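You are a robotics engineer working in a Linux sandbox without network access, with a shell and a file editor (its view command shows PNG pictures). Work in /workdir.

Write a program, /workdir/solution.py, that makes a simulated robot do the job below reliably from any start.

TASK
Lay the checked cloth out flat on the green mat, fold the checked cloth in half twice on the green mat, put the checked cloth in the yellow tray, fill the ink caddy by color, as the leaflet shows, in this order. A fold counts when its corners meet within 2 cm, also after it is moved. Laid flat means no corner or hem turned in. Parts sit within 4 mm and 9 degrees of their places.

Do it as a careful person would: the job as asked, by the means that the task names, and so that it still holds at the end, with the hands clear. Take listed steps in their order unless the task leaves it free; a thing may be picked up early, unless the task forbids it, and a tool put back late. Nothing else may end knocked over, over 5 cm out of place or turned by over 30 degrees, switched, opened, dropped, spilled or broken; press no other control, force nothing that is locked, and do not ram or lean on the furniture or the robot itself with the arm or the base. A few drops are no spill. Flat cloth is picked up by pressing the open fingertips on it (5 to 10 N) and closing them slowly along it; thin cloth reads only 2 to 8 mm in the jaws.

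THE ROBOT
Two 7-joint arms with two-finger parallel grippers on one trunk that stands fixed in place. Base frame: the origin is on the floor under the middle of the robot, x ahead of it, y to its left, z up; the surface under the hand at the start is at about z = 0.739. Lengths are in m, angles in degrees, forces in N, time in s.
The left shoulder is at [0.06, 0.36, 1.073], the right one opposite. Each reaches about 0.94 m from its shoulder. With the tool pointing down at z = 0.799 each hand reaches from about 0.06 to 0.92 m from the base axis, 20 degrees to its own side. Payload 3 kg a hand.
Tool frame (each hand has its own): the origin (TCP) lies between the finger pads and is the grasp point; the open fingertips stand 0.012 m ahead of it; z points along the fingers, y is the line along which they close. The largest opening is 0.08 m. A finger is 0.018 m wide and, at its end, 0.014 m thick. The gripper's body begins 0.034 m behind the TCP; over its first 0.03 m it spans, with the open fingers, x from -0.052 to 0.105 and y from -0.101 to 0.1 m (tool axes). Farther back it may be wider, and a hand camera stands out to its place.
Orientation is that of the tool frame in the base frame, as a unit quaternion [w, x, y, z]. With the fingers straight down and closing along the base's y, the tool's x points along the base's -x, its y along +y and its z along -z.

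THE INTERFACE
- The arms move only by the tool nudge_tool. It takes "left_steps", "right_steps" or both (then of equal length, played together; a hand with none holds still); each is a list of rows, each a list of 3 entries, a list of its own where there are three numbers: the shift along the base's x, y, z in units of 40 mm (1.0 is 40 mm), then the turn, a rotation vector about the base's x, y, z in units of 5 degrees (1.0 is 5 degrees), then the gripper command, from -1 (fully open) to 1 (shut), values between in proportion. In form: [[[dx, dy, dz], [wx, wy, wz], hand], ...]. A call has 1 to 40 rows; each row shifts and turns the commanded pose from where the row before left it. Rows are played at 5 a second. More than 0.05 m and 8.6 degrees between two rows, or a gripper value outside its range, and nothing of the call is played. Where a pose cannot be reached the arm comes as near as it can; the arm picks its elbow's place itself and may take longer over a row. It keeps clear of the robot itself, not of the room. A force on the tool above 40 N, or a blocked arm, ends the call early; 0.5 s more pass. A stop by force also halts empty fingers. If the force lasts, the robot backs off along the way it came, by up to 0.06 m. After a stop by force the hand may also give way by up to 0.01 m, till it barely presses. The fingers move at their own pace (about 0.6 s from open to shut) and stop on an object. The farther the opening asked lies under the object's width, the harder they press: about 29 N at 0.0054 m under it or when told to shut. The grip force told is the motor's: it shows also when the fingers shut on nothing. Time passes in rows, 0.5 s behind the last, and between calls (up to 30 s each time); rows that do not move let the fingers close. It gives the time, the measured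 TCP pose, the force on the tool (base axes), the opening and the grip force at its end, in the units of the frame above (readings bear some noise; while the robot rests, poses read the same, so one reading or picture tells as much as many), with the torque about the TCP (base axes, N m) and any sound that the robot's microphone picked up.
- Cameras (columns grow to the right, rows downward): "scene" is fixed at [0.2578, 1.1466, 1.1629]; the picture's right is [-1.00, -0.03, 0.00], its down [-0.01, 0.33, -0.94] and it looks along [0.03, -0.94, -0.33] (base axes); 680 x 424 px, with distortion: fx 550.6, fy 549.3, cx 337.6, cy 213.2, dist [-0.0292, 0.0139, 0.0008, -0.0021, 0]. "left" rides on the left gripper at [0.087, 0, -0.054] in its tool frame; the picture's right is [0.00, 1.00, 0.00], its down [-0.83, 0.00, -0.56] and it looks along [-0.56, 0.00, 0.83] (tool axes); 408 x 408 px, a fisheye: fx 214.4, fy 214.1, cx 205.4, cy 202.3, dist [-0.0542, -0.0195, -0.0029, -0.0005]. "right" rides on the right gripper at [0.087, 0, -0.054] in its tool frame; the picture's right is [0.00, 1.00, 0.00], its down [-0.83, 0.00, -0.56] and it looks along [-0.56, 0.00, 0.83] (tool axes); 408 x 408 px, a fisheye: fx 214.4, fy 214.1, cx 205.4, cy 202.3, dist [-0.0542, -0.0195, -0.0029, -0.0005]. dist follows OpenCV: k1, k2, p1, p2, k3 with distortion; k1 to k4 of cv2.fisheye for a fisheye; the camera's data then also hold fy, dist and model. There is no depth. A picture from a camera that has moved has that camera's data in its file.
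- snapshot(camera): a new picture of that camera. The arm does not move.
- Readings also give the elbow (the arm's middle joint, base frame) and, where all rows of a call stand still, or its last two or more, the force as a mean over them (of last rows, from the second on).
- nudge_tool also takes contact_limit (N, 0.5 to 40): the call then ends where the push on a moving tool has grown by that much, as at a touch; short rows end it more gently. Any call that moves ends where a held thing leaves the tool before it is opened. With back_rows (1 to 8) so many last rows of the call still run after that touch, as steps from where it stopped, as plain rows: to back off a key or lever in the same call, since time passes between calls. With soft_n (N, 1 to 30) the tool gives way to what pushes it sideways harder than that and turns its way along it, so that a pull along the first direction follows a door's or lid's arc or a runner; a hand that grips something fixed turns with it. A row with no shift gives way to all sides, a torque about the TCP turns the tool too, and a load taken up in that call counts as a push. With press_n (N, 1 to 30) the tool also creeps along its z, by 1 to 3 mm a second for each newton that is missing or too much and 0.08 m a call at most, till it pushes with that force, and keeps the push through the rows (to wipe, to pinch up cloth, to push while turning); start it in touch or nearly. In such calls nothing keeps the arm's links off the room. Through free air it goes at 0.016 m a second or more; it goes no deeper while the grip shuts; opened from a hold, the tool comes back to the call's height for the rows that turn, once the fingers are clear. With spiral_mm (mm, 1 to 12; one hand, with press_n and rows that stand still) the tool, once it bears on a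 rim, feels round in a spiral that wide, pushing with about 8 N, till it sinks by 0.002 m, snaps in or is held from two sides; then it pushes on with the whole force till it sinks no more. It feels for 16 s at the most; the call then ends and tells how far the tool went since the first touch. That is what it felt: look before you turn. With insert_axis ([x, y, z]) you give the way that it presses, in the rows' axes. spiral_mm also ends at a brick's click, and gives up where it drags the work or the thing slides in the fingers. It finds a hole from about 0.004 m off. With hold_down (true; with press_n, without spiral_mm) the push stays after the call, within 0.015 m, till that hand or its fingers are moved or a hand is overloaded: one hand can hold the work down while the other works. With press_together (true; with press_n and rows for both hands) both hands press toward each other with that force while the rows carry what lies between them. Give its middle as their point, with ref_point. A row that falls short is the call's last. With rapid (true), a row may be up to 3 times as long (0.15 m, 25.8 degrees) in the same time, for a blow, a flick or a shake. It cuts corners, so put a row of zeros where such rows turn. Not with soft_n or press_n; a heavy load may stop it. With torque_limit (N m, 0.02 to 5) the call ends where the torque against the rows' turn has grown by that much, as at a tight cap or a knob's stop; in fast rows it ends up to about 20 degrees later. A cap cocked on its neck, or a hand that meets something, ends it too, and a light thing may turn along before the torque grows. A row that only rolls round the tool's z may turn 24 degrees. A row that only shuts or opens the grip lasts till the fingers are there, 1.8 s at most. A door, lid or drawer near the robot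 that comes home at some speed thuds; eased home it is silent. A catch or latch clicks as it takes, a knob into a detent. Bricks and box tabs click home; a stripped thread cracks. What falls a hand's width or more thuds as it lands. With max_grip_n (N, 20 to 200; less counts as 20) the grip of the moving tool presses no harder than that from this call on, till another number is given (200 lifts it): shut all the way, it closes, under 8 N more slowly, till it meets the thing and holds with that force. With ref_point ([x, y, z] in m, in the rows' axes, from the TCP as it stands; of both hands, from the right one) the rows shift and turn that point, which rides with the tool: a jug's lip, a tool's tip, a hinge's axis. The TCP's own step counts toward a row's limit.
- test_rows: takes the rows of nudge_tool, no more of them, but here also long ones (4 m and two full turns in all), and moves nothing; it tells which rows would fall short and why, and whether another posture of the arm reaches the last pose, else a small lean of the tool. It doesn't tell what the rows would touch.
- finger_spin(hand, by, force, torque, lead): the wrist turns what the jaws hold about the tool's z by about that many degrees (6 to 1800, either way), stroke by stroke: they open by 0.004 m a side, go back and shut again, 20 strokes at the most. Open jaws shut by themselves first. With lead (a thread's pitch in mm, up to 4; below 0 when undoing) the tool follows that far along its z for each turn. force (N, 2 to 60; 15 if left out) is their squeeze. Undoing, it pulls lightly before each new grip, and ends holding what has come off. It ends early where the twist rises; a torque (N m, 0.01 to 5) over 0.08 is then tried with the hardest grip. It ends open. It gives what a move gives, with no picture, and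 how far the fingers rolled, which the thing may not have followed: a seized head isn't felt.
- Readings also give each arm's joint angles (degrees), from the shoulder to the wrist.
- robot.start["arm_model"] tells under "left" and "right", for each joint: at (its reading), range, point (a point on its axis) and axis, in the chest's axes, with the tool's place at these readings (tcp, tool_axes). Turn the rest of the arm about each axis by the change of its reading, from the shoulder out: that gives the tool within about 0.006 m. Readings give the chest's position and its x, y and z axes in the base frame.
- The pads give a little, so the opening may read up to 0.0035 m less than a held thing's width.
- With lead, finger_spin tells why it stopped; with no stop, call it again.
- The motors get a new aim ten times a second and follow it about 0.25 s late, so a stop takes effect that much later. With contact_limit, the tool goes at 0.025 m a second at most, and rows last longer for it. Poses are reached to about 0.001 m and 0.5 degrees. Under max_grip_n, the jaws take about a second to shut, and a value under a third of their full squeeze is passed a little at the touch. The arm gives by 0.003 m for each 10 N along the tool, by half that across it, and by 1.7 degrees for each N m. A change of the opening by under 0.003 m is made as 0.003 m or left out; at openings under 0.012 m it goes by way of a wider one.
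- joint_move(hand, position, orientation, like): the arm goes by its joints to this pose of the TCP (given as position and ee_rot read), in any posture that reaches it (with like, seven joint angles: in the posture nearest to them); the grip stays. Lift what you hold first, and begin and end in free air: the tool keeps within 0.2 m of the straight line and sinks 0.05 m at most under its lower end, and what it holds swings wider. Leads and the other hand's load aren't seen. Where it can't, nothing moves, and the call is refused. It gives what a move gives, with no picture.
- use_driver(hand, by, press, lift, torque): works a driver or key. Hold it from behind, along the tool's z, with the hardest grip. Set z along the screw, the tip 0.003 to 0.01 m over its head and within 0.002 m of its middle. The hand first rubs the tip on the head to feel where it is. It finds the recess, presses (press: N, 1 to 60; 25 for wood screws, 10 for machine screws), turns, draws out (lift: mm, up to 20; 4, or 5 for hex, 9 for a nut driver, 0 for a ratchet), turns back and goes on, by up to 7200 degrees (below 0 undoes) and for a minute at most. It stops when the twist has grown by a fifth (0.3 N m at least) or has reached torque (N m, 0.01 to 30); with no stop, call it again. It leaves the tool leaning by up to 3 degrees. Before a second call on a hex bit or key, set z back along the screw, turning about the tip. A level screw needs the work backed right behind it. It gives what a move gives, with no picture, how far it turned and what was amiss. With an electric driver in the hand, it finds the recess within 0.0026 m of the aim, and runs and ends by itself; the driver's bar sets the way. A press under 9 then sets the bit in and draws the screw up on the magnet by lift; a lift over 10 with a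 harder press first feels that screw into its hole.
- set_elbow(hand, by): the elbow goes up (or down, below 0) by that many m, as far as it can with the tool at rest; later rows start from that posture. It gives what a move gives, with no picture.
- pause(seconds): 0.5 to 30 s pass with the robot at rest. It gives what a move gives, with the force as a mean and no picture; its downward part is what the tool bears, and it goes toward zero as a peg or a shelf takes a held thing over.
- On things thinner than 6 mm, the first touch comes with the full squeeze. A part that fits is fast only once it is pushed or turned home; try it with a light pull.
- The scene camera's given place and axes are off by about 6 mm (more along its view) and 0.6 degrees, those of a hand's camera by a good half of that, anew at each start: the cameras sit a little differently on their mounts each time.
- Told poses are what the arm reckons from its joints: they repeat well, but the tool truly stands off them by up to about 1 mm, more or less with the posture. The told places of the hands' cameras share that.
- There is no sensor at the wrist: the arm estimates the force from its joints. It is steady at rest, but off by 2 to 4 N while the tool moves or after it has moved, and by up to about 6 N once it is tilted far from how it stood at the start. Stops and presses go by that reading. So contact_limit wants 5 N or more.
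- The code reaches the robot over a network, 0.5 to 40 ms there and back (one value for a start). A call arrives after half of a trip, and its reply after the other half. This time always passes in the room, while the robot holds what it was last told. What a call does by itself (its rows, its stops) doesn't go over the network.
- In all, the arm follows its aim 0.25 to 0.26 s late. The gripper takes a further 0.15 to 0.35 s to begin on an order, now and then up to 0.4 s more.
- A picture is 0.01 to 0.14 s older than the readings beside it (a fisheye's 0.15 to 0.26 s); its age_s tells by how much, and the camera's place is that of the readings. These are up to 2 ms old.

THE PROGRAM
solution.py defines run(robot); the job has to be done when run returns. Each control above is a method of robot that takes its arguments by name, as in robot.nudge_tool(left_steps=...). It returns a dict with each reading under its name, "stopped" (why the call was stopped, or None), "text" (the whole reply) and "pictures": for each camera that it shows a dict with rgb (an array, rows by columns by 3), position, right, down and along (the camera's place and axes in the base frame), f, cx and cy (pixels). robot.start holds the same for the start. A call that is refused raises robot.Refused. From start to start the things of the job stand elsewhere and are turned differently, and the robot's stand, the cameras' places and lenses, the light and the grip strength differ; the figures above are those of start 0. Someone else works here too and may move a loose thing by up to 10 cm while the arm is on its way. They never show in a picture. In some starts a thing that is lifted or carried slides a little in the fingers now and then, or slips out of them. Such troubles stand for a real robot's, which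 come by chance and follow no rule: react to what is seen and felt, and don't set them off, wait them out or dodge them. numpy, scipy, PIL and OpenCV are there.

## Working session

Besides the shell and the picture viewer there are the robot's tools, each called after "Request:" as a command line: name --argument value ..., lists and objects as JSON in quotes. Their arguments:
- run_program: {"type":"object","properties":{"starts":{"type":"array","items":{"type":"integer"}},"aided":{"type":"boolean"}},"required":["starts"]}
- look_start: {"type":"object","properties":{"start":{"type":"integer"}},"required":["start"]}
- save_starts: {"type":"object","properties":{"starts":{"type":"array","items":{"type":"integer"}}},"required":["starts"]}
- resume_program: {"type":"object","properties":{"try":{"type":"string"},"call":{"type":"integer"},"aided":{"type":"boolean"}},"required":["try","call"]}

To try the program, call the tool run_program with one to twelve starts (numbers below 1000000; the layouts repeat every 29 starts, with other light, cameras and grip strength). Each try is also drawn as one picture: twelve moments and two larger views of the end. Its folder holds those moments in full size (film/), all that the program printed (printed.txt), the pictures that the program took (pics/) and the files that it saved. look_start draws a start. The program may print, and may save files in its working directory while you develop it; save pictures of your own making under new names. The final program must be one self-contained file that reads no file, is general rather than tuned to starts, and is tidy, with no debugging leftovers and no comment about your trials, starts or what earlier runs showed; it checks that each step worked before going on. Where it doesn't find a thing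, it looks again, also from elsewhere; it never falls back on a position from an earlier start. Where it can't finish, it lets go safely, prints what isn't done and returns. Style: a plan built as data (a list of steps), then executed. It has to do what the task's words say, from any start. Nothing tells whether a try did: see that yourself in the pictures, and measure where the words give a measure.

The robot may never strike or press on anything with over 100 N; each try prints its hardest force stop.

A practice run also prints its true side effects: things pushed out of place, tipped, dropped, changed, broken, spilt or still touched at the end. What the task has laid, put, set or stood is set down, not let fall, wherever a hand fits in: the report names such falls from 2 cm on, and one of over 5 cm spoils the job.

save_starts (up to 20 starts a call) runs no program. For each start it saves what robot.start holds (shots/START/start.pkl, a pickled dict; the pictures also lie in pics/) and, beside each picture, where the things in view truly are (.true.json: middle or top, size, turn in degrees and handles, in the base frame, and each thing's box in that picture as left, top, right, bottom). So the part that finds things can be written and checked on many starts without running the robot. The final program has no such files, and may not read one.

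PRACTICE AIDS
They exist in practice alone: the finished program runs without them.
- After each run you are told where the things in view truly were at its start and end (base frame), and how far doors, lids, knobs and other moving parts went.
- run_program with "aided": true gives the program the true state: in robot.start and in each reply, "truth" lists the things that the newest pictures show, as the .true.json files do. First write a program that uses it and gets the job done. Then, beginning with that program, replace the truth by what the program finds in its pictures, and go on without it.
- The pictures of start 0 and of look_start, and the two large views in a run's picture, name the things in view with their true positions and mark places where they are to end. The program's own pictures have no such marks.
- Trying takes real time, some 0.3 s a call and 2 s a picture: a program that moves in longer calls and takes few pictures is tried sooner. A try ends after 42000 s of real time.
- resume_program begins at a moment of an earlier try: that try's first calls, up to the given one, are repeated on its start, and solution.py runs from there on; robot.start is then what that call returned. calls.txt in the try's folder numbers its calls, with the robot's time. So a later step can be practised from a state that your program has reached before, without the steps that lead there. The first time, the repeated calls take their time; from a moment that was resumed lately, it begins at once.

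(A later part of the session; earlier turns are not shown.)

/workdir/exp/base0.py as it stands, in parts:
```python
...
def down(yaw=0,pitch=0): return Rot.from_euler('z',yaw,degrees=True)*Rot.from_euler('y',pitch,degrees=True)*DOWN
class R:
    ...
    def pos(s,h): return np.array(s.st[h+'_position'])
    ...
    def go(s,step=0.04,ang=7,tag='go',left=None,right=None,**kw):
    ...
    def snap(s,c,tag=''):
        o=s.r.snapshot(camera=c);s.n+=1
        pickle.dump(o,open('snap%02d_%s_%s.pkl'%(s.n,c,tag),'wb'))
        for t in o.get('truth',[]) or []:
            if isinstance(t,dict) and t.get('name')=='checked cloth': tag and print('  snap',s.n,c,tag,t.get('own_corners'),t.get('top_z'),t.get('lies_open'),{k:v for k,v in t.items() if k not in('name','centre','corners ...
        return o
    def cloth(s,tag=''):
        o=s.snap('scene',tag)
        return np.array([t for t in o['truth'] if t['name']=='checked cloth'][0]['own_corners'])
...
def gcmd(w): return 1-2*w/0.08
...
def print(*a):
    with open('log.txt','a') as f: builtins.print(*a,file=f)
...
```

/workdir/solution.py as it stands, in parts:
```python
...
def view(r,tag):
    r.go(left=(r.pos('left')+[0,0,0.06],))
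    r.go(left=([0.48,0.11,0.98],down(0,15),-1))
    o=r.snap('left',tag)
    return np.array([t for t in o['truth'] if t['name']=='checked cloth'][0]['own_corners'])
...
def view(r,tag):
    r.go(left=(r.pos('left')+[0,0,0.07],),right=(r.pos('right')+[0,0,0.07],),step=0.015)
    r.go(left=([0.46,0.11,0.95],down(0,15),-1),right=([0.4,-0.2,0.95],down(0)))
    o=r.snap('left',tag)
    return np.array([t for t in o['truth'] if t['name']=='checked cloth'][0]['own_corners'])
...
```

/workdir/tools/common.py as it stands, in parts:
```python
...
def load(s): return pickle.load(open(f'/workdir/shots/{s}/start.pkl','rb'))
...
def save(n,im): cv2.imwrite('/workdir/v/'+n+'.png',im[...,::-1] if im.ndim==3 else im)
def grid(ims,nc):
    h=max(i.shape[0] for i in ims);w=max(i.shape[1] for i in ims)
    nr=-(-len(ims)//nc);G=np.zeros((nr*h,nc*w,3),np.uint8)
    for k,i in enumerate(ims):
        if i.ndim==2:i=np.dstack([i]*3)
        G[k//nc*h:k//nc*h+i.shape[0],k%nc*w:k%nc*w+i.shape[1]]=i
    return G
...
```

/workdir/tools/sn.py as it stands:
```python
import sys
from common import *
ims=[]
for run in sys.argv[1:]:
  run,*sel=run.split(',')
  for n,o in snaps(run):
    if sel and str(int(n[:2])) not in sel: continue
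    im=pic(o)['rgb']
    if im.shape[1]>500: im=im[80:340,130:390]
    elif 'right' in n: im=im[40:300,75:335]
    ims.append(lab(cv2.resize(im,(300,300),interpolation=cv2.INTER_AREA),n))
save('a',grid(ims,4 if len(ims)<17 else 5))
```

```bash
cd /workdir/runs; cat 021*/log.txt; tail -2 021*/calls.txt; cd ../tools; python3 sn.py 021,2,3,4,5,6,7,8,9
```

```text
  snap 1 scene st [[0.558, 0.258, 0.752], [0.577, -0.034, 0.762], [0.567, -0.04, 0.742], [0.562, 0.249, 0.742]] 0.763 0.51 {}
pinch clk 91.0 real 27 stop None
     left [0.5074, -0.0045, 0.7563] [0.003, -0.002, 1.0, -0.002] F [2.2, 0.4, 7.9] o 0.0024 12.4
  snap 2 scene pinched [[0.565, 0.25, 0.751], [0.57, -0.035, 0.755], [0.564, -0.043, 0.742], [0.562, 0.247, 0.742]] 0.772 0.5 {}
  snap 4 left end [[0.565, 0.248, 0.751], [0.567, 0.153, 0.769], [0.604, 0.033, 0.747], [0.562, 0.246, 0.742]] 0.78 0.34 {}
  snap 5 left open [[0.565, 0.248, 0.751], [0.566, 0.169, 0.782], [0.605, 0.029, 0.743], [0.562, 0.246, 0.742]] 0.782 0.35 {}
  snap 6 left sweep [[0.565, 0.249, 0.751], [0.559, 0.196, 0.786], [0.61, 0.045, 0.743], [0.562, 0.246, 0.742]] 0.786 0.33 {}
  snap 7 left done [[0.565, 0.249, 0.751], [0.559, 0.196, 0.786], [0.61, 0.045, 0.743], [0.562, 0.246, 0.742]] 0.786 0.33 {}
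58 105.5 s nudge_tool
59 105.5 s snapshot
```

View /workdir/v/a.png

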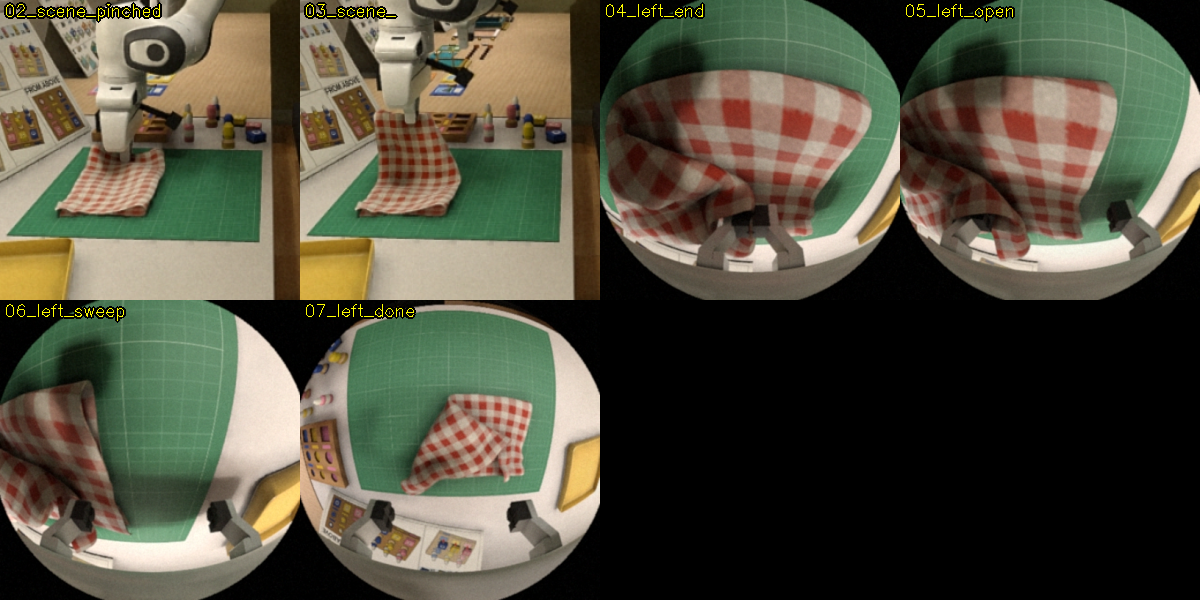

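```bash
cd /workdir; cat >> exp/base0.py <<'E'
def scoop(r,T,w,tilt,f=8,zs=0.741,gap=0.004,hover=0.03,st=0.004,share=0.5):
    """T: hand -> (edge point, inward unit vector, rot)"""
    U={h:np.r_[t[1],0.] for h,t in T.items()}
    Q={h:Rot.from_rotvec(np.cross(U[h],[0,0,1])*np.radians(tilt))*t[2] for h,t in T.items()}
    P={h:np.array(t[0][:2])+U[h][:2]*(w/2-gap) for h,t in T.items()}
    r.go(**{h:(np.r_[P[h],zs+0.07],Q[h],gcmd(w)) for h in T})
    r.go(**{h:(np.r_[P[h],zs+hover],Q[h]) for h in T})
    for h in T: r.go(**{h:(np.r_[P[h],zs],Q[h])},step=0.003,contact_limit=5)
    c0=r.st['clock']
    for k in range(4):
        n=max(1,int(w/st+.01));A={}
        for h in T:
            rows=[[Z,Z,gcmd(w)]]*2
            for i in range(1,n+1): rows+=[[(U[h]*w/n*share/.04).tolist(),Z,gcmd(w*(1-i/n))],[Z,Z,gcmd(w*(1-i/n))]]
            A[h+'_steps']=rows
        r.rows(**A,press_n=f)
        if not r.st['stopped']: break
        print('   stop',r.st['stopped'][:90]);w=max(r.st[h+'_opening'] for h in T)
    print('scoop dt %.1f'%(r.st['clock']-c0),[(r.st[h+'_position'],r.st[h+'_opening'],r.st[h+'_gripper_force']) for h in T])
E
cat > exp/e10.py <<'E'
def run(robot):
    r=R(robot);r.st=robot.pause(seconds=0.5);h='left'
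    for tilt,w,end,dx in [(3,0.048,0,0.06),(3,0.048,1,0.025),(2,0.048,0,0.025),(5,0.048,1,0.06),(3,0.06,0,0.06),(3,0.036,1,0.06)]:
        c=r.cloth();print('--',tilt,w,end,dx,c.tolist())
        xo=min(c[:,0])
        e,u=(([xo-dx,min(c[1][1],c[2][1])],[0,1.]),([xo-dx,max(c[0][1],c[3][1])+0.003],[0,-1.]))[end]
        scoop(r,{h:(e,u,down(0))},w,tilt);r.snap(h)
        r.go(left=(r.pos(h)+[0,u[1]*0.02,0.05],),step=0.01)
        c=r.cloth();print('   lifted',r.st[h+'_opening'],r.st[h+'_gripper_force'],c[:,2],r.st['stopped'])
        r.go(left=(np.r_[e[0],e[1]+u[1]*0.04,0.764],),step=0.01)
        r.rows(left_steps=[[[0,-u[1]*0.15,0],Z,gcmd(0.012*i)] for i in range(1,7)])
        r.go(left=(r.pos(h)+[0,0,0.06],),step=0.02)
E
cat exp/base0.py exp/e10.py > solution.py
```

```text
(no output)
```

Request:
resume_program --try "020_start0" --call 39 --aided true

```text
start 0: the program ran to its end; ended at 185 s after 70 calls; force stops 0; side effects: none; picture: runs/022_start0/film.png
truly, at the start (base frame, m): checked cloth middle [0.328, 0.424, 0.734], its own corners [[0.221, 0.569, 0.667], [0.217, 0.268, 0.691], [0.48, 0.283, 0.742], [0.459, 0.585, 0.74]], 89% lying open; green mat top [0.433, 0.11, 0.741], turned -91.0 degrees; yellow tray top [0.581, 0.479, 0.743], turned -79.0 degrees; pink ink cube middle [0.265, -0.217, 0.75], turned -97.0 degrees; pink dauber middle [0.362, -0.264, 0.765], turned -29.0 degrees; pink ink refill middle [0.402, -0.15, 0.769], turned -87.0 degrees; yellow ink cube middle [0.3, -0.275, 0.75], turned 171.0 degrees; yellow dauber middle [0.316, -0.115, 0.765], turned -15.0 degrees; yellow ink refill middle [0.414, -0.245, 0.769], turned -78.0 degrees; blue ink cube middle [0.259, -0.155, 0.75], turned 32.0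 degrees; blue dauber middle [0.318, -0.182, 0.765], turned -92.0 degrees; blue ink refill middle [0.356, -0.317, 0.769], turned -41.0 degrees; ink caddy leaflet middle [0.772, -0.036, 0.872], turned -104.0 degrees; oak ink caddy middle [0.526, -0.216, 0.75], turned -91.0 degrees; yellow tray middle [0.581, 0.479, 0.753], turned -79.0 degrees
truly, at the end (base frame, m): checked cloth middle [0.508, 0.118, 0.746], its own corners [[0.576, 0.268, 0.751], [0.582, -0.02, 0.764], [0.57, -0.019, 0.75], [0.574, 0.26, 0.745]], 49% lying open; green mat top [0.433, 0.11, 0.741], turned -91.0 degrees; yellow tray top [0.581, 0.479, 0.743], turned -79.0 degrees; pink ink cube middle [0.265, -0.217, 0.75], turned -97.0 degrees; pink dauber middle [0.362, -0.264, 0.765], turned -29.0 degrees; pink ink refill middle [0.402, -0.15, 0.769], turned -87.0 degrees; yellow ink cube middle [0.3, -0.275, 0.75], turned 171.0 degrees; yellow dauber middle [0.316, -0.115, 0.765], turned -15.0 degrees; yellow ink refill middle [0.414, -0.245, 0.769], turned -78.0 degrees; blue ink cube middle [0.259, -0.155, 0.75], turned 32.0 degrees; blue dauber middle [0.318, -0.182, 0.765], turned -92.0 degrees; blue ink refill middle [0.356, -0.317, 0.769], turned -41.0 degrees; oak ink caddy middle [0.526, -0.216, 0.75], turned -91.0 degrees; yellow tray middle [0.581, 0.479, 0.753], turned -79.0 degrees; ink caddy leaflet middle [0.772, -0.036, 0.872], turned -104.0 degrees; folded blue baby t-shirt middle [0.432, 0.698, 0.749]
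```

```bash
cd /workdir/runs; L=$(ls | tail -1); cat $L/log.txt; cd ../tools; python3 sn.py ${L:0:3}
```

```text
-- 3 0.048 0 0.06 [[0.558, 0.258, 0.752], [0.577, -0.034, 0.762], [0.567, -0.04, 0.742], [0.562, 0.249, 0.742]]
scoop dt 5.7 [([0.4979, 0.0026, 0.7562], 0.0, 5.6)]
   lifted 0.0 5.1 [0.752 0.76  0.742 0.742] None
-- 3 0.048 1 0.025 [[0.562, 0.292, 0.752], [0.578, -0.001, 0.76], [0.567, -0.008, 0.742], [0.565, 0.284, 0.742]]
   stop stopped in row 20 (left hand): the held thing left the tool; the commanded pose is now the
scoop dt 6.6 [([0.5388, 0.2535, 0.7557], 0.0028, 28.9)]
   lifted 0.0028 28.9 [0.813 0.761 0.742 0.796] None
-- 2 0.048 0 0.025 [[0.567, 0.286, 0.755], [0.577, -0.002, 0.76], [0.566, -0.01, 0.742], [0.566, 0.274, 0.745]]
   stop stopped in row 24 (left hand): the held thing left the tool; the commanded pose is now the
scoop dt 7.2 [([0.5419, 0.0316, 0.7555], 0.0032, 29.3)]
   lifted 0.0032 29.2 [0.755 0.82  0.79  0.745] None
-- 5 0.048 1 0.06 [[0.573, 0.284, 0.756], [0.579, 0.002, 0.767], [0.567, 0.0, 0.743], [0.568, 0.277, 0.745]]
scoop dt 5.8 [([0.5076, 0.2434, 0.7555], 0.0032, 8.4)]
   lifted 0.0032 7.8 [0.824 0.766 0.743 0.81 ] None
-- 3 0.06 0 0.06 [[0.571, 0.279, 0.753], [0.58, -0.004, 0.766], [0.57, -0.01, 0.743], [0.57, 0.27, 0.745]]
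   stop stopped in row 30 (left hand): the held thing left the tool; the commanded pose is now the
scoop dt 7.8 [([0.5106, 0.0429, 0.7556], 0.0032, 28.7)]
   lifted 0.0032 28.9 [0.753 0.823 0.804 0.745] None
-- 3 0.036 1 0.06 [[0.577, 0.27, 0.753], [0.576, -0.015, 0.77], [0.564, -0.015, 0.758], [0.574, 0.263, 0.745]]
scoop dt 4.5 [([0.5051, 0.2414, 0.7556], 0.0035, 9.6)]
   lifted 0.0035 9.8 [0.819 0.766 0.751 0.808] None
```

View /workdir/v/a.png

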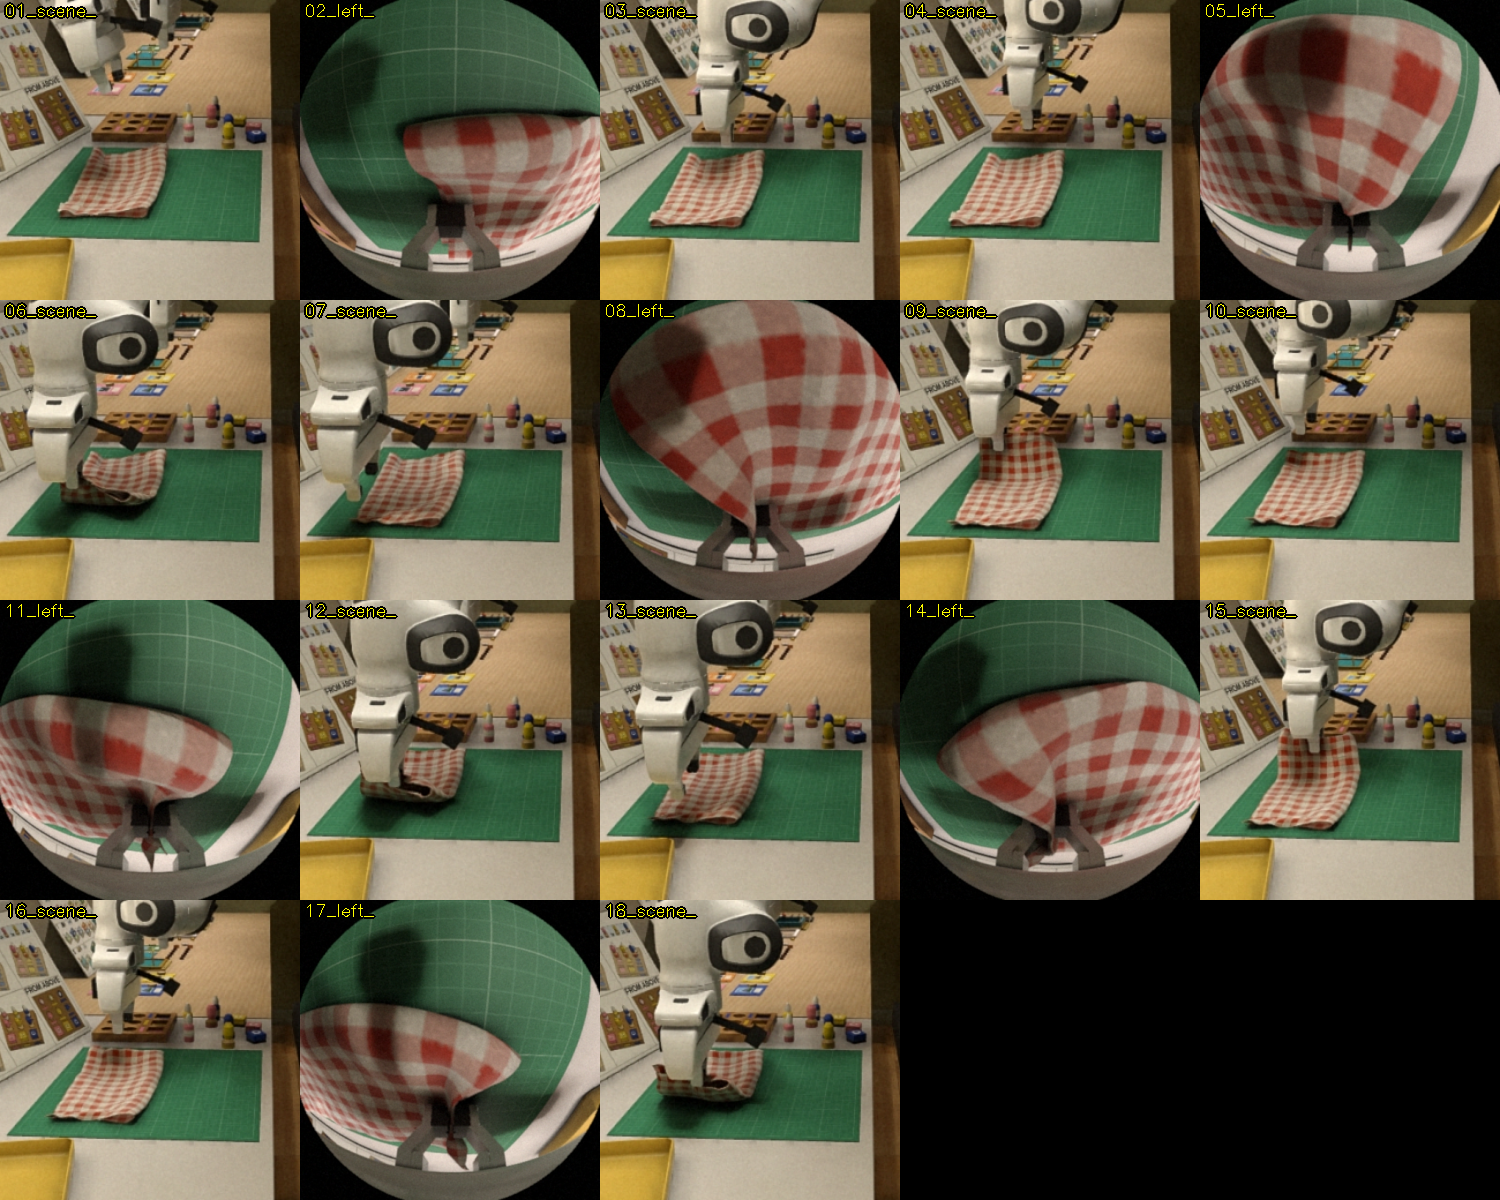

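```bash
cd /workdir; cat > src/00_head.py <<'E'
"""Lay out, fold twice and stow the checked cloth, then fill the ink caddy by colour.

Lengths are in metres and angles in degrees, in the robot's base frame.
"""
from dataclasses import dataclass, field
from itertools import product

import cv2
import numpy as np
from scipy import ndimage
from scipy.optimize import least_squares, minimize
from scipy.spatial import cKDTree
from scipy.spatial.transform import Rotation

HANDS = ("left", "right")
OTHER = {"left": "right", "right": "left"}
SIDE = {"left": 1.0, "right": -1.0}
UP = np.array([0.0, 0.0, 1.0])
ROUGH_TABLE_Z = 0.739
FULL_OPENING = 0.08
FINGERTIP = 0.013


class Trouble(Exception):
    """Something did not go as it should."""


E
cat > src/10_geometry.py <<'E'
# ---------------------------------------------------------------- geometry

def unit(v):
    v = np.asarray(v, float)
    return v / max(np.linalg.norm(v), 1e-12)


def heading(angle):
    return np.array([np.cos(np.radians(angle)), np.sin(np.radians(angle))])


def angle_of(v):
    return float(np.degrees(np.arctan2(v[1], v[0])))


def wrap(angle, period=360.0):
    return (angle + period / 2) % period - period / 2


def left_of(v):
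    return np.array([-v[1], v[0]])


def at(xy, z):
    """Points of the plan view, lifted to the height z."""
    xy = np.asarray(xy, float)[..., :2]
    return np.concatenate([xy, np.broadcast_to(np.asarray(z, float)[..., None], xy[..., :1].shape)], -1)


def turn(axis, angle):
    return Rotation.from_rotvec(unit(axis) * np.radians(angle))


def facing(yaw, lean=0.0):
    """Fingers down with the camera behind them, seen along yaw; lean swings the fingertips ahead."""
    return turn(UP, yaw) * turn([0, 1, 0], 180.0 - lean)


@dataclass
class Pose:
    p: np.ndarray
    r: Rotation

    def shifted(self, shift):
        return Pose(self.p + shift, self.r)

    def raised(self, height):
        return self.shifted(UP * height)

    def towards(self, other, share):
        swing = (other.r * self.r.inv()).as_rotvec()
        return Pose(self.p + (other.p - self.p) * share, Rotation.from_rotvec(swing * share) * self.r)

    def gap(self, other):
        """Distance and angle to another pose."""
        return np.linalg.norm(other.p - self.p), np.degrees((other.r * self.r.inv()).magnitude())

    @property
    def yaw(self):
        return wrap(angle_of(self.r.apply([0, 1, 0])) - 90.0)


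@dataclass
class Rect:
    """A rectangle in the plan view; size[0] lies along yaw."""
    centre: np.ndarray
    size: np.ndarray
    yaw: float

    @property
    def axes(self):
        return np.array([heading(self.yaw), heading(self.yaw + 90)])

    def world(self, local):
        return self.centre + np.asarray(local, float) @ self.axes

    def local(self, xy):
        return (np.asarray(xy, float)[..., :2] - self.centre) @ self.axes.T

    def corners(self):
        return self.world(np.array([[1, 1], [-1, 1], [-1, -1], [1, -1]]) * self.size / 2)

    def inset(self, xy):
        """How far points lie inside the rectangle; below 0 for those outside."""
        return (self.size / 2 - np.abs(self.local(xy))).min(-1)

    def seen_along(self, yaw):
        """The same rectangle, described by the side that runs most nearly along yaw."""
        quarters = round(wrap(yaw - self.yaw) / 90)
        return Rect(self.centre, self.size[::-1] if quarters % 2 else self.size, wrap(self.yaw + 90 * quarters))

    @staticmethod
    def around(points):
        centre, size, yaw = cv2.minAreaRect(np.asarray(points, np.float32) * 1000)
        return Rect(np.array(centre) / 1000, np.array(size) / 1000, yaw)


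class Grid:
    """A raster over a rectangle of the plan view."""

    def __init__(self, rect, cell):
        self.rect, self.cell = rect, cell
        self.shape = tuple(np.round(rect.size / cell).astype(int))
        self.xy = self.world(np.stack(np.indices(self.shape), -1))

    def world(self, index):
        return self.rect.world((np.asarray(index) - (np.array(self.shape) - 1) / 2) * self.cell)

    def index(self, xy):
        return self.rect.local(xy) / self.cell + (np.array(self.shape) - 1) / 2

    def read(self, raster, xy):
        """The raster's values at points; 0 outside it."""
        index = self.index(xy)
        values = ndimage.map_coordinates(raster.astype(np.float32), index.reshape(-1, 2).T, order=1)
        return values.reshape(index.shape[:-1])

    def disc(self, radius):
        across = 2 * max(1, round(radius / self.cell)) + 1
        return cv2.getStructuringElement(cv2.MORPH_ELLIPSE, (across, across))

    def grown(self, mask, radius):
        """The mask widened by radius, or narrowed where that is below 0."""
        operation = cv2.dilate if radius > 0 else cv2.erode
        return operation(mask.astype(np.uint8), self.disc(abs(radius)), borderValue=0) > 0

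    def closed(self, mask, radius):
        return self.grown(self.grown(mask, radius), -radius)

    def opened(self, mask, radius):
        return self.grown(self.grown(mask, -radius), radius)

    def area(self, mask):
        return mask.sum() * self.cell ** 2

    def patches(self, mask, least_area):
        """The connected parts of a mask, the largest first."""
        labels, _ = ndimage.label(mask)
        sizes = np.bincount(labels.ravel())[1:] * self.cell ** 2
        return [labels == k + 1 for k in np.argsort(-sizes) if sizes[k] >= least_area]

    def outline(self, mask):
        contours, _ = cv2.findContours(mask.astype(np.uint8), cv2.RETR_EXTERNAL, cv2.CHAIN_APPROX_NONE)
        return self.world(max(contours, key=len)[:, 0, ::-1])


E
cat > src/20_camera.py <<'E'
# ---------------------------------------------------------------- cameras

class Picture:
    """A hand camera's picture. The mount corrects the camera's told place: a shift and a turn in its own axes."""
    WIDEST_RAY = 1.03

    def __init__(self, data, tool, opening, mount):
        self.data, self.tool, self.opening = data, tool, opening
        self.rgb = np.asarray(data["rgb"], np.float32)
        self.focal = np.array([data["f"], data["fy"]])
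        self.middle = np.array([data["cx"], data["cy"]])
        self.angles = np.linspace(0, 1.3, 400)
        self.radii = self.angles * np.polyval([*data["dist"][::-1], 1.0], self.angles ** 2)
        self.remount(mount)
        self.clear = self.unhidden_pixels()

    def remount(self, mount):
        told = Rotation.from_matrix(np.array([self.data[k] for k in ("right", "down", "along")]).T)
        self.eye = np.asarray(self.data["position"]) + told.apply(mount[:3])
        self.axes = (told * Rotation.from_rotvec(mount[3:])).as_matrix()

    def pixels(self, points):
        seen = (np.asarray(points) - self.eye) @ self.axes
        off_axis = np.maximum(np.hypot(seen[..., 0], seen[..., 1]), 1e-9)
        radius = np.interp(np.arctan2(off_axis, seen[..., 2]), self.angles, self.radii, right=3.0)
        return self.middle + self.focal * seen[..., :2] * (radius / off_axis)[..., None]

    def rays(self, pixels):
        spread = (np.asarray(pixels, float) - self.middle) / self.focal
        radius = np.maximum(np.linalg.norm(spread, axis=-1, keepdims=True), 1e-9)
        angle = np.interp(radius, self.radii, self.angles)
        return np.concatenate([spread / radius * np.sin(angle), np.cos(angle)], -1) @ self.axes.T

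    def on_level(self, pixels, z):
        rays = self.rays(pixels)
        return self.eye + rays * ((z - self.eye[2]) / np.minimum(rays[..., 2:], -1e-3))

    def unhidden_pixels(self):
        """The pixels inside the lens's circle that neither the fingers nor the gripper's body cover."""
        clear = np.zeros(self.rgb.shape[:2], np.uint8)
        radius = self.focal[0] * np.interp(self.WIDEST_RAY, self.angles, self.radii)
        cv2.circle(clear, tuple(np.round(self.middle).astype(int).tolist()), int(radius), 1, -1)
        for side, (half, inner, outer, back, front) in product((1, -1), FINGER_BOXES):
            box = np.array(list(product((-half, half), (inner, outer), (back, front))))
            box[:, 1] = side * (box[:, 1] + self.opening / 2)
            corners = self.pixels(self.tool.p + self.tool.r.apply(box))
            cv2.fillConvexPoly(clear, cv2.convexHull(np.round(corners).astype(np.int32)), 0)
        rays = self.rays(np.stack(np.indices(clear.shape)[::-1], -1)) @ self.tool.r.as_matrix()
        clear[rays[..., 2] < -BODY_SLOPE * rays[..., 0]] = 0
        return clear

    def colours(self, points):
        """The colours seen at a 2-D array of points, and which of the points are in view."""
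        pixels = self.pixels(points).astype(np.float32)
        return (cv2.remap(self.rgb, pixels, None, cv2.INTER_LINEAR, borderMode=cv2.BORDER_REPLICATE),
                cv2.remap(self.clear, pixels, None, cv2.INTER_NEAREST) > 0)


FINGER_BOXES = ((0.011, -0.002, 0.017, -0.011, 0.015), (0.013, 0.002, 0.030, -0.040, -0.008))
BODY_SLOPE = 0.30


def plan_view(pictures, grid, z):
    """The level z as seen from above, each spot taken from the camera nearest to it."""
    rgb = np.zeros(grid.shape + (3,), np.float32)
    best = np.full(grid.shape, np.inf)
    points = at(grid.xy, z)
    for picture in pictures:
        colours, seen = picture.colours(points)
        distance = np.where(seen, np.linalg.norm(points - picture.eye, axis=-1), np.inf)
        rgb[distance < best] = colours[distance < best]
        best = np.minimum(best, distance)
    return rgb, np.isfinite(best)


E
cat > src/30_arms.py <<'E'
# ---------------------------------------------------------------- arms

class Arms:
    """Moves the two hands by absolute poses and openings, and takes their cameras' pictures."""
    ROW_TIME = 0.2
    WRIST_BACK, WRIST_ASIDE = 0.207, 0.088
    STRETCH_RANGE = (0.235, 0.712)

    def __init__(self, robot):
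        self.robot = robot
        self.state = robot.start
        chest = np.array(robot.start["chest position"])
        self.shoulder = {h: chest + [0.06, 0.36 * SIDE[h], 0.0] for h in HANDS}
        self.asked_opening = {h: FULL_OPENING for h in HANDS}
        self.mount = {h: np.zeros(6) for h in HANDS}

    def pose(self, hand):
        w, x, y, z = self.state[hand + "_ee_rot"]
        return Pose(np.array(self.state[hand + "_position"]), Rotation.from_quat([x, y, z, w]))

    def opening(self, hand):
        return self.state[hand + "_opening"]

    def picture(self, hand):
        data = self.robot.snapshot(camera=hand)["pictures"][hand]
        return Picture(data, self.pose(hand), self.opening(hand), self.mount[hand])

    def bearing(self, hand, xy):
        return angle_of(np.asarray(xy)[:2] - self.shoulder[hand][:2])

    def twist(self, hand, pose):
        """How far the wrist is rolled from the middle of its range."""
        return wrap(pose.yaw - self.bearing(hand, pose.p) + 45 * SIDE[hand])

    def reserve(self, hand, *poses):
        """How much reach is left at the worst of the poses; below 0 where one is out of reach."""
        least = np.inf
        for pose in poses:
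            x, y, z = pose.r.inv().apply(self.shoulder[hand] - pose.p)
            stretch = np.hypot(np.hypot(x, y) - self.WRIST_ASIDE, z + self.WRIST_BACK)
            least = min(least, stretch - self.STRETCH_RANGE[0], self.STRETCH_RANGE[1] - stretch,
                        (152 - abs(self.twist(hand, pose))) * 0.004)
        return least

    def play(self, tracks, **options):
        """Plays a list of (pose, opening) for each hand, a row for each entry. Tells why it stopped, if it did."""
        rows = {}
        for hand, track in tracks.items():
            before = [self.pose(hand)] + [pose for pose, _ in track]
            rows[hand] = [[((pose.p - last.p) / 0.04).tolist(),
                           ((pose.r * last.r.inv()).as_rotvec(degrees=True) / 5).tolist(),
                           float(np.clip(1 - 2 * opening / FULL_OPENING, -1, 1))]
                          for last, (pose, opening) in zip(before, track)]
            self.asked_opening[hand] = track[-1][1]
        for first in range(0, max(map(len, rows.values())), 40):
            steps = {hand + "_steps": rows[hand][first:first + 40] for hand in rows}
            self.state = self.robot.nudge_tool(**steps, **options)
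            if self.state["stopped"]:
                break
        return self.state["stopped"]

    def between(self, hand, start, goal, share):
        """A pose on the way to the goal, with the wrist rolling the way round that its range allows."""
        roll = (self.twist(hand, goal) - self.twist(hand, start)
                + wrap(self.bearing(hand, goal.p) - self.bearing(hand, start.p)))
        if abs(wrap(goal.yaw - start.yaw)) < 20:
            roll = wrap(goal.yaw - start.yaw)
        pose = start.towards(Pose(goal.p, turn(UP, -roll) * goal.r), share)
        return Pose(pose.p, turn(UP, roll * share) * pose.r)

    def glide(self, goals, speed=0.2, opening=None, **options):
        """One straight move of each given hand, easing off at the end. Tells why it stopped, if it did."""
        starts = {hand: self.pose(hand) for hand in goals}
        rows = 1.0
        for hand, goal in goals.items():
            distance, angle = starts[hand].gap(self.between(hand, starts[hand], goal, 0.1))
            rows = max(rows, 10 * distance / (speed * self.ROW_TIME), 10 * angle / 7.5)
        pace = np.ones(int(np.ceil(rows)))
        if speed > 0.06 and rows > 1:
            pace = np.r_[0.5, pace[1:], 0.45, 0.15]
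        shares = np.cumsum(pace) / pace.sum()
        return self.play({hand: [(self.between(hand, starts[hand], goal, share),
                                  self.asked_opening[hand] if opening is None else opening) for share in shares]
                          for hand, goal in goals.items()}, **options)

    def move(self, goals, speed=0.2, opening=None, within=0.004):
        """Brings each given hand to its goal, or raises Trouble."""
        for _ in range(3):
            stopped = self.glide(goals, speed, opening)
            gaps = np.array([self.pose(hand).gap(goal) for hand, goal in goals.items()]).max(0)
            if gaps[0] <= within and gaps[1] <= 0.5 + 400 * within:
                return
            if stopped and "force" in stopped:
                raise Trouble("a hand met something on its way")
        if gaps[0] > within + 0.006 or gaps[1] > 5:
            raise Trouble("a hand cannot reach its goal")

    def lift(self, hands, height, speed=0.15):
        self.move({hand: self.pose(hand).raised(height) for hand in hands}, speed, within=0.01)

    def set_opening(self, hands, opening, **options):
        return self.play({hand: [(self.pose(hand), opening)] for hand in hands}, **options)

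    def touch_down(self, hand, goal, force=5.0, speed=0.015):
        """Goes slowly towards the goal until the hand meets something; tells whether it did."""
        return bool(self.glide({hand: goal}, speed, contact_limit=force))


E
cat > tools/build.sh <<'E'
#!/bin/bash
# build.sh [extra files appended]
cd /workdir; cat src/*.py "$@" > solution.py; cat src/*.py > tools/sol.py; python3 -m py_compile solution.py
E
chmod +x tools/build.sh; tools/build.sh; cd tools; cat > t2.py <<'E'
from common import *
from sol import *
def startpic(s,h):
    d=load(s);w,x,y,z=d[h+'_ee_rot']
    return Picture(d['pictures'][h],Pose(np.array(d[h+'_position']),Rotation.from_quat([x,y,z,w])),d[h+'_opening'],np.zeros(6))
if __name__=='__main__':
    ims=[]
    for s,h in((0,'left'),(7,'left'),(2,'right'),(18,'left'),(23,'right'),(13,'left')):
        p=startpic(s,h);im=p.rgb.astype(np.uint8).copy()
        cv2.drawContours(im,cv2.findContours(p.clear,cv2.RETR_LIST,cv2.CHAIN_APPROX_NONE)[0],-1,(0,255,255),1);ims.append(im)
    save('a',grid(ims,3))
E
python3 t2.py
```

```text
(no output)
```

View /workdir/v/a.png

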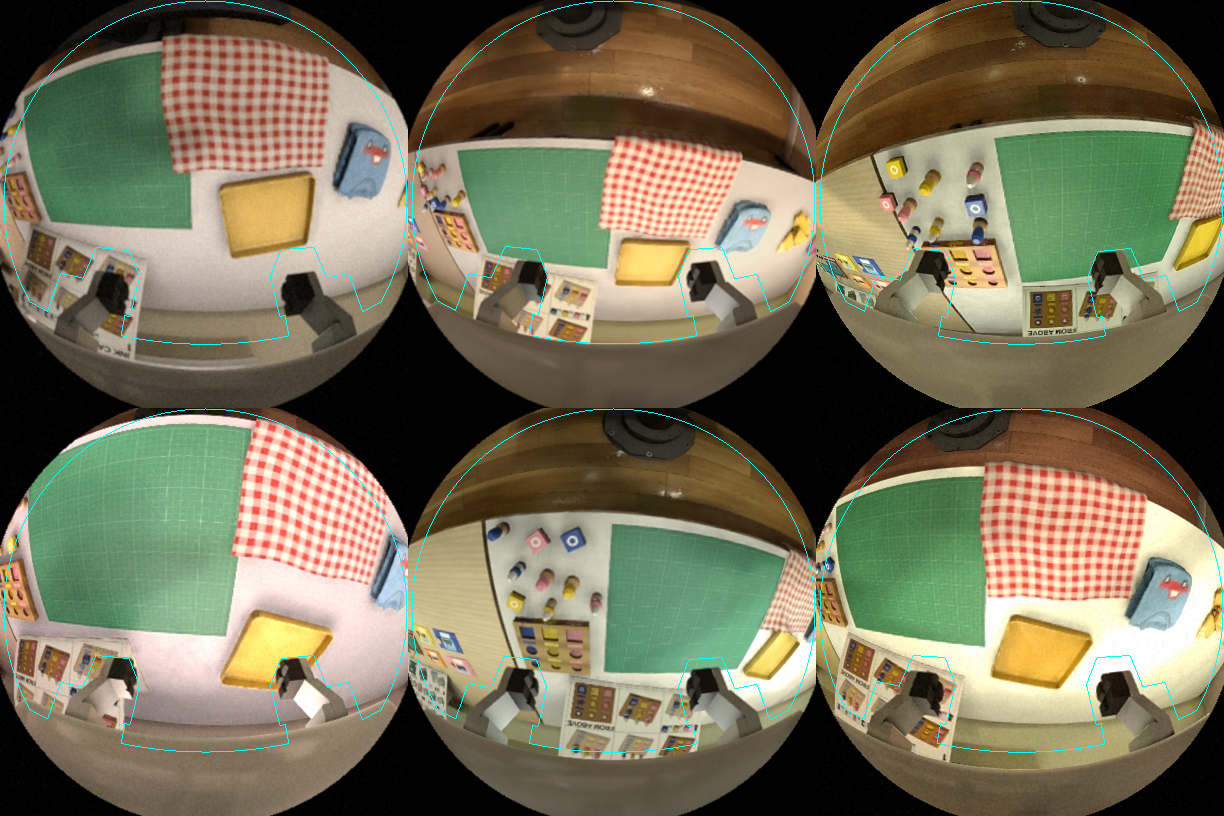

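```bash
cd /workdir; python3 - <<'E'
s=open('src/20_camera.py').read()
s=s.replace('''FINGER_BOXES = ((0.011, -0.002, 0.017, -0.011, 0.015), (0.013, 0.002, 0.030, -0.040, -0.008))
BODY_SLOPE = 0.30


''','')
s=s.replace('''    WIDEST_RAY = 1.03
''','''    WIDEST_RAY = 1.03
    BODY_SLOPE = 0.34
    FINGER_BOXES = ((0.011, -0.002, 0.017, -0.011, 0.015), (0.014, 0.001, 0.030, -0.040, -0.008))
''').replace('(1, -1), FINGER_BOXES','(1, -1), self.FINGER_BOXES').replace('-BODY_SLOPE','-self.BODY_SLOPE')
open('src/20_camera.py','w').write(s)
E
cat > src/40_table.py <<'E'
# ---------------------------------------------------------------- colours

def greenness(rgb):
    red, green, blue = np.moveaxis(rgb, -1, 0)
    return np.where(green > 0.95 * blue, (green - red) / (green + red + 12), 0.0)


def redness(rgb):
    red, green, blue = np.moveaxis(rgb, -1, 0)
    return (red - green - np.maximum(green - blue, 0)) / (red + green + 12)


def yellowness(rgb):
    red, green, blue = np.moveaxis(rgb, -1, 0)
    return (np.minimum(red, green) - blue - 0.5 * np.abs(red - green)) / (green + blue + 12)


def blueness(rgb):
    red, green, blue = np.moveaxis(rgb, -1, 0)
    return np.where(blue > green, (blue - red) / (blue + red + 12), 0.0)


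def without_cast(rgb, bare_table):
    """The colours rescaled so that the bare table, which covers much of the given mask, is grey."""
    samples = rgb[bare_table]
    if len(samples) < 30:
        return rgb
    paleness = samples.min(1)
    pale = samples[paleness >= np.percentile(paleness, 60)]
    unclipped = pale[pale.max(1) < 250]
    white = np.median(unclipped if len(unclipped) > 0.2 * len(pale) else pale, 0) + 1
    return rgb * (white.mean() / white)


# ---------------------------------------------------------------- table and mat

MAT_SIZE = np.array([0.37, 0.41])
MAT_THICKNESS = 0.002


def rough_mat(pictures):
    """The mat's place from its green, or None where too little of it shows."""
    grid = Grid(Rect(np.array([0.62, 0.0]), np.array([1.0, 2.0]), 0.0), 0.005)
    green, other = np.zeros(grid.shape, bool), np.zeros(grid.shape, bool)
    for picture in pictures:
        rgb, seen = picture.colours(at(grid.xy, ROUGH_TABLE_Z))
        green |= seen & (greenness(rgb) > 0.15)
        other |= seen & ~grid.closed(redness(rgb) > 0.2, 0.02)
    patches = grid.patches(grid.opened(green, 0.01), 0.4 * MAT_SIZE.prod())
    if not patches:
        return None
    votes = cv2.GaussianBlur(np.where(patches[0], 1.0, -1.0 * other), (0, 0), 1.0)
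    spots = Grid(Rect(np.zeros(2), MAT_SIZE, 0.0), 0.005).xy
    box = Rect.around(grid.xy[patches[0]]).seen_along(0)

    def placed(v):
        return Rect(box.centre + v[:2] / 100, MAT_SIZE, box.yaw + v[2])

    return placed(minimize(lambda v: -grid.read(votes, placed(v).world(spots)).mean(), np.zeros(3),
                           method="Nelder-Mead", options={"initial_simplex": np.vstack([np.zeros(3), np.eye(3)])}).x)


def mat_edge_pixels(picture):
    """Where the mat's green meets the bare table, to a fraction of a pixel."""
    rgb = cv2.GaussianBlur(picture.rgb, (0, 0), 0.8)
    green = ndimage.binary_opening(greenness(rgb) > 0.13, iterations=2)
    spoilt = ndimage.binary_dilation((redness(rgb) > 0.2) | (picture.clear == 0), iterations=7)
    rim = np.argwhere(green & ~ndimage.binary_erosion(green) & ~spoilt)
    outward = -np.stack(np.gradient(ndimage.gaussian_filter(green * 1.0, 2.5)), -1)[tuple(rim.T)]
    outward /= np.maximum(np.linalg.norm(outward, axis=1, keepdims=True), 1e-9)
    steps = np.linspace(-3.5, 4.5, 17)
    profile = ndimage.map_coordinates(rgb[..., 0], (rim + steps[:, None, None] * outward).T, order=1)
    dark, light = profile[:, :1], profile[:, -1:]
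    rise = np.clip((profile - dark) / np.maximum(light - dark, 1), 0, 1)
    edge = rim + outward * (steps[-1] + 0.25 - 0.5 * rise.sum(1, keepdims=True))
    return edge[light[:, 0] > 1.8 * dark[:, 0], ::-1]


class Table:
    """Knows where the mat lies and how high, and brings the hands and their cameras about over it."""

    def __init__(self, arms):
        self.arms = arms
        self.mat = None
        self.mat_z = ROUGH_TABLE_Z + MAT_THICKNESS

    @property
    def z(self):
        return self.mat_z - MAT_THICKNESS

    def within_reach(self, hand, pose, reserve=0.02):
        """The pose, shifted along the line from the shoulder as little as it takes to reach it."""
        outward = at(heading(self.arms.bearing(hand, pose.p)), 0)
        options = [pose.shifted(outward * shift) for shift in sorted(np.arange(-0.5, 0.3, 0.01), key=abs)]
        return next((p for p in options if self.arms.reserve(hand, p) >= reserve), pose)

    def rest_pose(self, hand, clear_of):
        """A place for an idle hand, up and well to its own side of the given point."""
        aside = np.clip(SIDE[hand] * clear_of[1] + 0.42, 0.30, 0.85)
        xy = np.array([0.38, SIDE[hand] * aside])
        return Pose(at(xy, self.z + 0.27), facing(self.arms.bearing(hand, xy)))

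    def make_room(self, hand, xy):
        """Takes the other hand out of the way of work at xy."""
        other = OTHER[hand]
        now, rest = self.arms.pose(other), self.rest_pose(other, xy)
        if SIDE[other] * (rest.p[1] - now.p[1]) > 0.07:
            self.travel({other: rest})

    def travel(self, goals, opening=None, clearance=0.11, speed=0.24):
        """Takes hands to their goals, keeping that high over the table on the way."""
        def lifted(pose):
            return pose.raised(max(0.0, self.z + clearance - pose.p[2]))

        starts = {hand: self.arms.pose(hand) for hand in goals}
        if any(pose.p[2] < self.z + clearance - 0.01 for pose in starts.values()):
            self.arms.move({hand: lifted(pose) for hand, pose in starts.items()}, speed, within=0.01)
        self.arms.move({hand: lifted(pose) for hand, pose in goals.items()}, speed, opening, within=0.008)
        if any(pose.p[2] < self.z + clearance for pose in goals.values()):
            self.arms.move(goals, min(speed, 0.15))

    def look_from(self, hand, pose):
        pose = self.within_reach(hand, pose)
        self.make_room(hand, pose.p)
        self.travel({hand: pose}, FULL_OPENING)
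        return self.arms.picture(hand)

    def look_at(self, hand, xy, height, yaw=None, lean=-12.0):
        """A picture of the spot xy from about that height."""
        yaw = self.arms.bearing(hand, xy) if yaw is None else yaw
        r = facing(yaw, lean)
        eye = at(xy - heading(yaw) * 0.05 * height, self.z + height)
        return self.look_from(hand, Pose(eye - r.apply([0.087, 0.0, -0.054]), r))

    def nearer_hand(self, xy):
        return min(HANDS, key=lambda hand: abs(np.linalg.norm(xy - self.arms.shoulder[hand][:2]) - 0.45))

    def find_mat(self):
        arms = self.arms
        pictures = [arms.picture(hand) for hand in HANDS]
        for aside in (0.22, 0.6, None):
            self.mat = rough_mat(pictures)
            if self.mat is not None:
                return
            if aside is not None:
                self.travel({h: Pose(np.array([0.45, aside * SIDE[h], 1.15]), facing(0)) for h in HANDS})
                pictures += [arms.picture(hand) for hand in HANDS]
        raise Trouble("the green mat is not to be seen")

    def survey(self):
        """Finds the mat, feels its height, and learns from its edges how the cameras sit on the hands."""
        self.find_mat()
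        feeler = self.nearer_hand(self.mat.centre)
        views = {}
        for hand in (OTHER[feeler], feeler):
            bearing = self.arms.bearing(hand, self.mat.centre)
            views[hand] = [self.look_at(hand, self.mat.centre, height, bearing + swing * SIDE[hand], lean)
                           for height, swing, lean in ((0.24, 50, -20), (0.32, 0, -10), (0.18, -30, 5),
                                                       (0.22, -100, -15))]
        self.fit_cameras(views, height_felt=False)
        self.feel_mat(feeler, views[feeler])
        self.fit_cameras(views, height_felt=True)

    def feel_mat(self, hand, pictures):
        grid = Grid(self.mat, 0.005)
        rgb, _ = plan_view(pictures, grid, self.mat_z)
        room = ndimage.distance_transform_edt(np.pad(grid.closed(greenness(rgb) > 0.12, 0.005), 1))[1:-1, 1:-1]
        spot = grid.world(np.unravel_index(room.argmax(), room.shape))
        pose = Pose(at(spot, self.mat_z + FINGERTIP), facing(self.arms.pose(hand).yaw))
        self.travel({hand: pose.raised(0.018)}, opening=0.02)
        if not self.arms.touch_down(hand, pose.raised(-0.02)):
            raise Trouble("the mat is not where it was seen")
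        self.mat_z = self.arms.pose(hand).p[2] - FINGERTIP
        self.arms.lift([hand], 0.1)

    def fit_cameras(self, views, height_felt):
        edges = {hand: [mat_edge_pixels(picture) for picture in views[hand]] for hand in HANDS}
        mount_spread = np.array([0.004] * 3 + [0.007] * 3)

        def unpack(v):
            mat = Rect(self.mat.centre + v[:2] * 0.01, MAT_SIZE + v[4] * 0.001, self.mat.yaw + v[2])
            z = self.mat_z + (0.0 if height_felt else v[3] * 0.01)
            return mat, z, dict(zip(HANDS, v[5:].reshape(2, 6) * mount_spread))

        def misses(v):
            mat, z, mounts = unpack(v)
            out = []
            for hand in HANDS:
                for picture, pixels in zip(views[hand], edges[hand]):
                    picture.remount(mounts[hand])
                    points = picture.on_level(pixels, z)
                    pixel_size = ((points - picture.eye) ** 2).sum(1) / (picture.eye[2] - z) / picture.focal[0]
                    out.append(mat.inset(points) / pixel_size)
            return np.concatenate(out)

        v = np.zeros(17)
        for gate, scale in ((15.0, 2.0), (2.0, 0.4)):
            near = np.abs(misses(v)) < gate
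            if near.sum() < 600:
                raise Trouble("the mat's edges are not to be made out")
            v = least_squares(lambda v: np.r_[misses(v)[near], 0.3 * v], v, loss="soft_l1", f_scale=scale).x
        self.mat, self.mat_z, self.arms.mount = unpack(v)


E
cat > exp/dev.py <<'E'
# ---- development hooks
import pickle, os, time, sys, traceback
_T0 = time.time(); _N = [0]; TRUTH = {}
np.set_printoptions(precision=4, suppress=True, linewidth=200)
def log(*a):
    with open('log.txt', 'a') as f: print(*a, file=f)
_picture = Arms.picture
def _pic(self, hand):
    o = self.robot.snapshot(camera=hand)
    for t in o.get('truth') or []: TRUTH.setdefault(t['name'], {}).update(t)
    p = Picture(o["pictures"][hand], self.pose(hand), self.opening(hand), self.mount[hand])
    names = [f.name for f in traceback.extract_stack()[:-1] if f.filename == __file__ or 'solution' in f.filename]
    names = [n for n in names if n not in ('run', 'look_at', 'look_from', '<listcomp>', '<lambda>', '_w')]
    _N[0] += 1; p.number = _N[0]
    pickle.dump(dict(o, tool=(p.tool.p, p.tool.r.as_quat()), opening=p.opening, mount=self.mount[hand], clock=self.state['clock'], table=getattr(self, 'tab', None) and self.tab.mat and (self.tab.mat.centre, self.tab.mat.size, self.tab.mat.yaw, self.tab.mat_z)),
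                open('snap%03d_%s_%s.pkl' % (_N[0], hand[0], '.'.join(names[-2:])), 'wb'))
    return p
Arms.picture = _pic
_play = Arms.play
def _pl(self, tracks, **k):
    s = _play(self, tracks, **k)
    extra = [l for l in self.state['text'].split('\n') if not l.startswith(('left_', 'right_', 'chest', 'clock', 'left joints', 'right joints'))]
    with open('moves.txt', 'a') as f:
        print('%.1f' % self.state['clock'], '%.0f' % (time.time() - _T0), '.'.join(x.name for x in traceback.extract_stack()[-5:-1]), k, *[(h, len(t), t[-1][0].p, self.pose(h).p, '%.1f' % self.pose(h).gap(t[-1][0])[1], self.opening(h), self.state[h + '_gripper_force'], self.state[h + '_contact_force'], self.state[h + '_joint angles']) for h, t in tracks.items()], extra, file=f)
    if extra and 'as much as was asked' not in extra[0]: log('   !! %.1f' % self.state['clock'], '.'.join(x.name for x in traceback.extract_stack()[-5:-1]), ' | '.join(extra)[:170])
    return s
Arms.play = _pl
_tinit = Table.__init__
def _ti(self, arms): _tinit(self, arms); arms.tab = self
Table.__init__ = _ti
_survey = Table.survey
def _sv(self):
    key = '/workdir/exp/cal_%s.pkl' % os.getcwd().split('start')[-1]
    if self.arms.robot.start.get('clock', 1) > 0:
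        c, s, y, self.mat_z, self.arms.mount = pickle.load(open(key, 'rb')); self.mat = Rect(c, s, y)
        self.arms.asked_opening = {h: self.arms.opening(h) if self.arms.state[h + '_gripper_force'] < 2 else 0 for h in HANDS}
        return
    _survey(self)
    pickle.dump((self.mat.centre, self.mat.size, self.mat.yaw, self.mat_z, self.arms.mount), open(key, 'wb'))
    log('survey', self.mat, '%.4f' % self.mat_z, self.arms.mount, TRUTH.get('green mat'))
Table.survey = _sv
def true_cloth():
    return np.array(TRUTH['checked cloth']['own_corners']) if 'checked cloth' in TRUTH else None
def variant():
    k = int(open('/workdir/exp/k').read()); open('/workdir/exp/k', 'w').write(str(k + 1)); return k
E
cat > exp/e11.py <<'E'
def run(robot):
    a=Arms(robot);t=Table(a);t.survey();m=t.mat
    c=m.world([-0.08,0.34]);t.look_at('left',c,0.3);t.look_at('left',m.world([0.15,0.34]),0.25)
    for loc,h,y in (([0.1,-0.325],0.22,0),([0.1,-0.325],0.16,0),([-0.08,-0.325],0.24,0),([-0.06,-0.25],0.17,-30),([-0.06,-0.40],0.17,30),([-0.13,-0.325],0.17,0)):
        t.look_at('right',m.world(loc),h,m.yaw+y)
E
tools/build.sh exp/dev.py exp/e11.py
```

```text
(no output)
```

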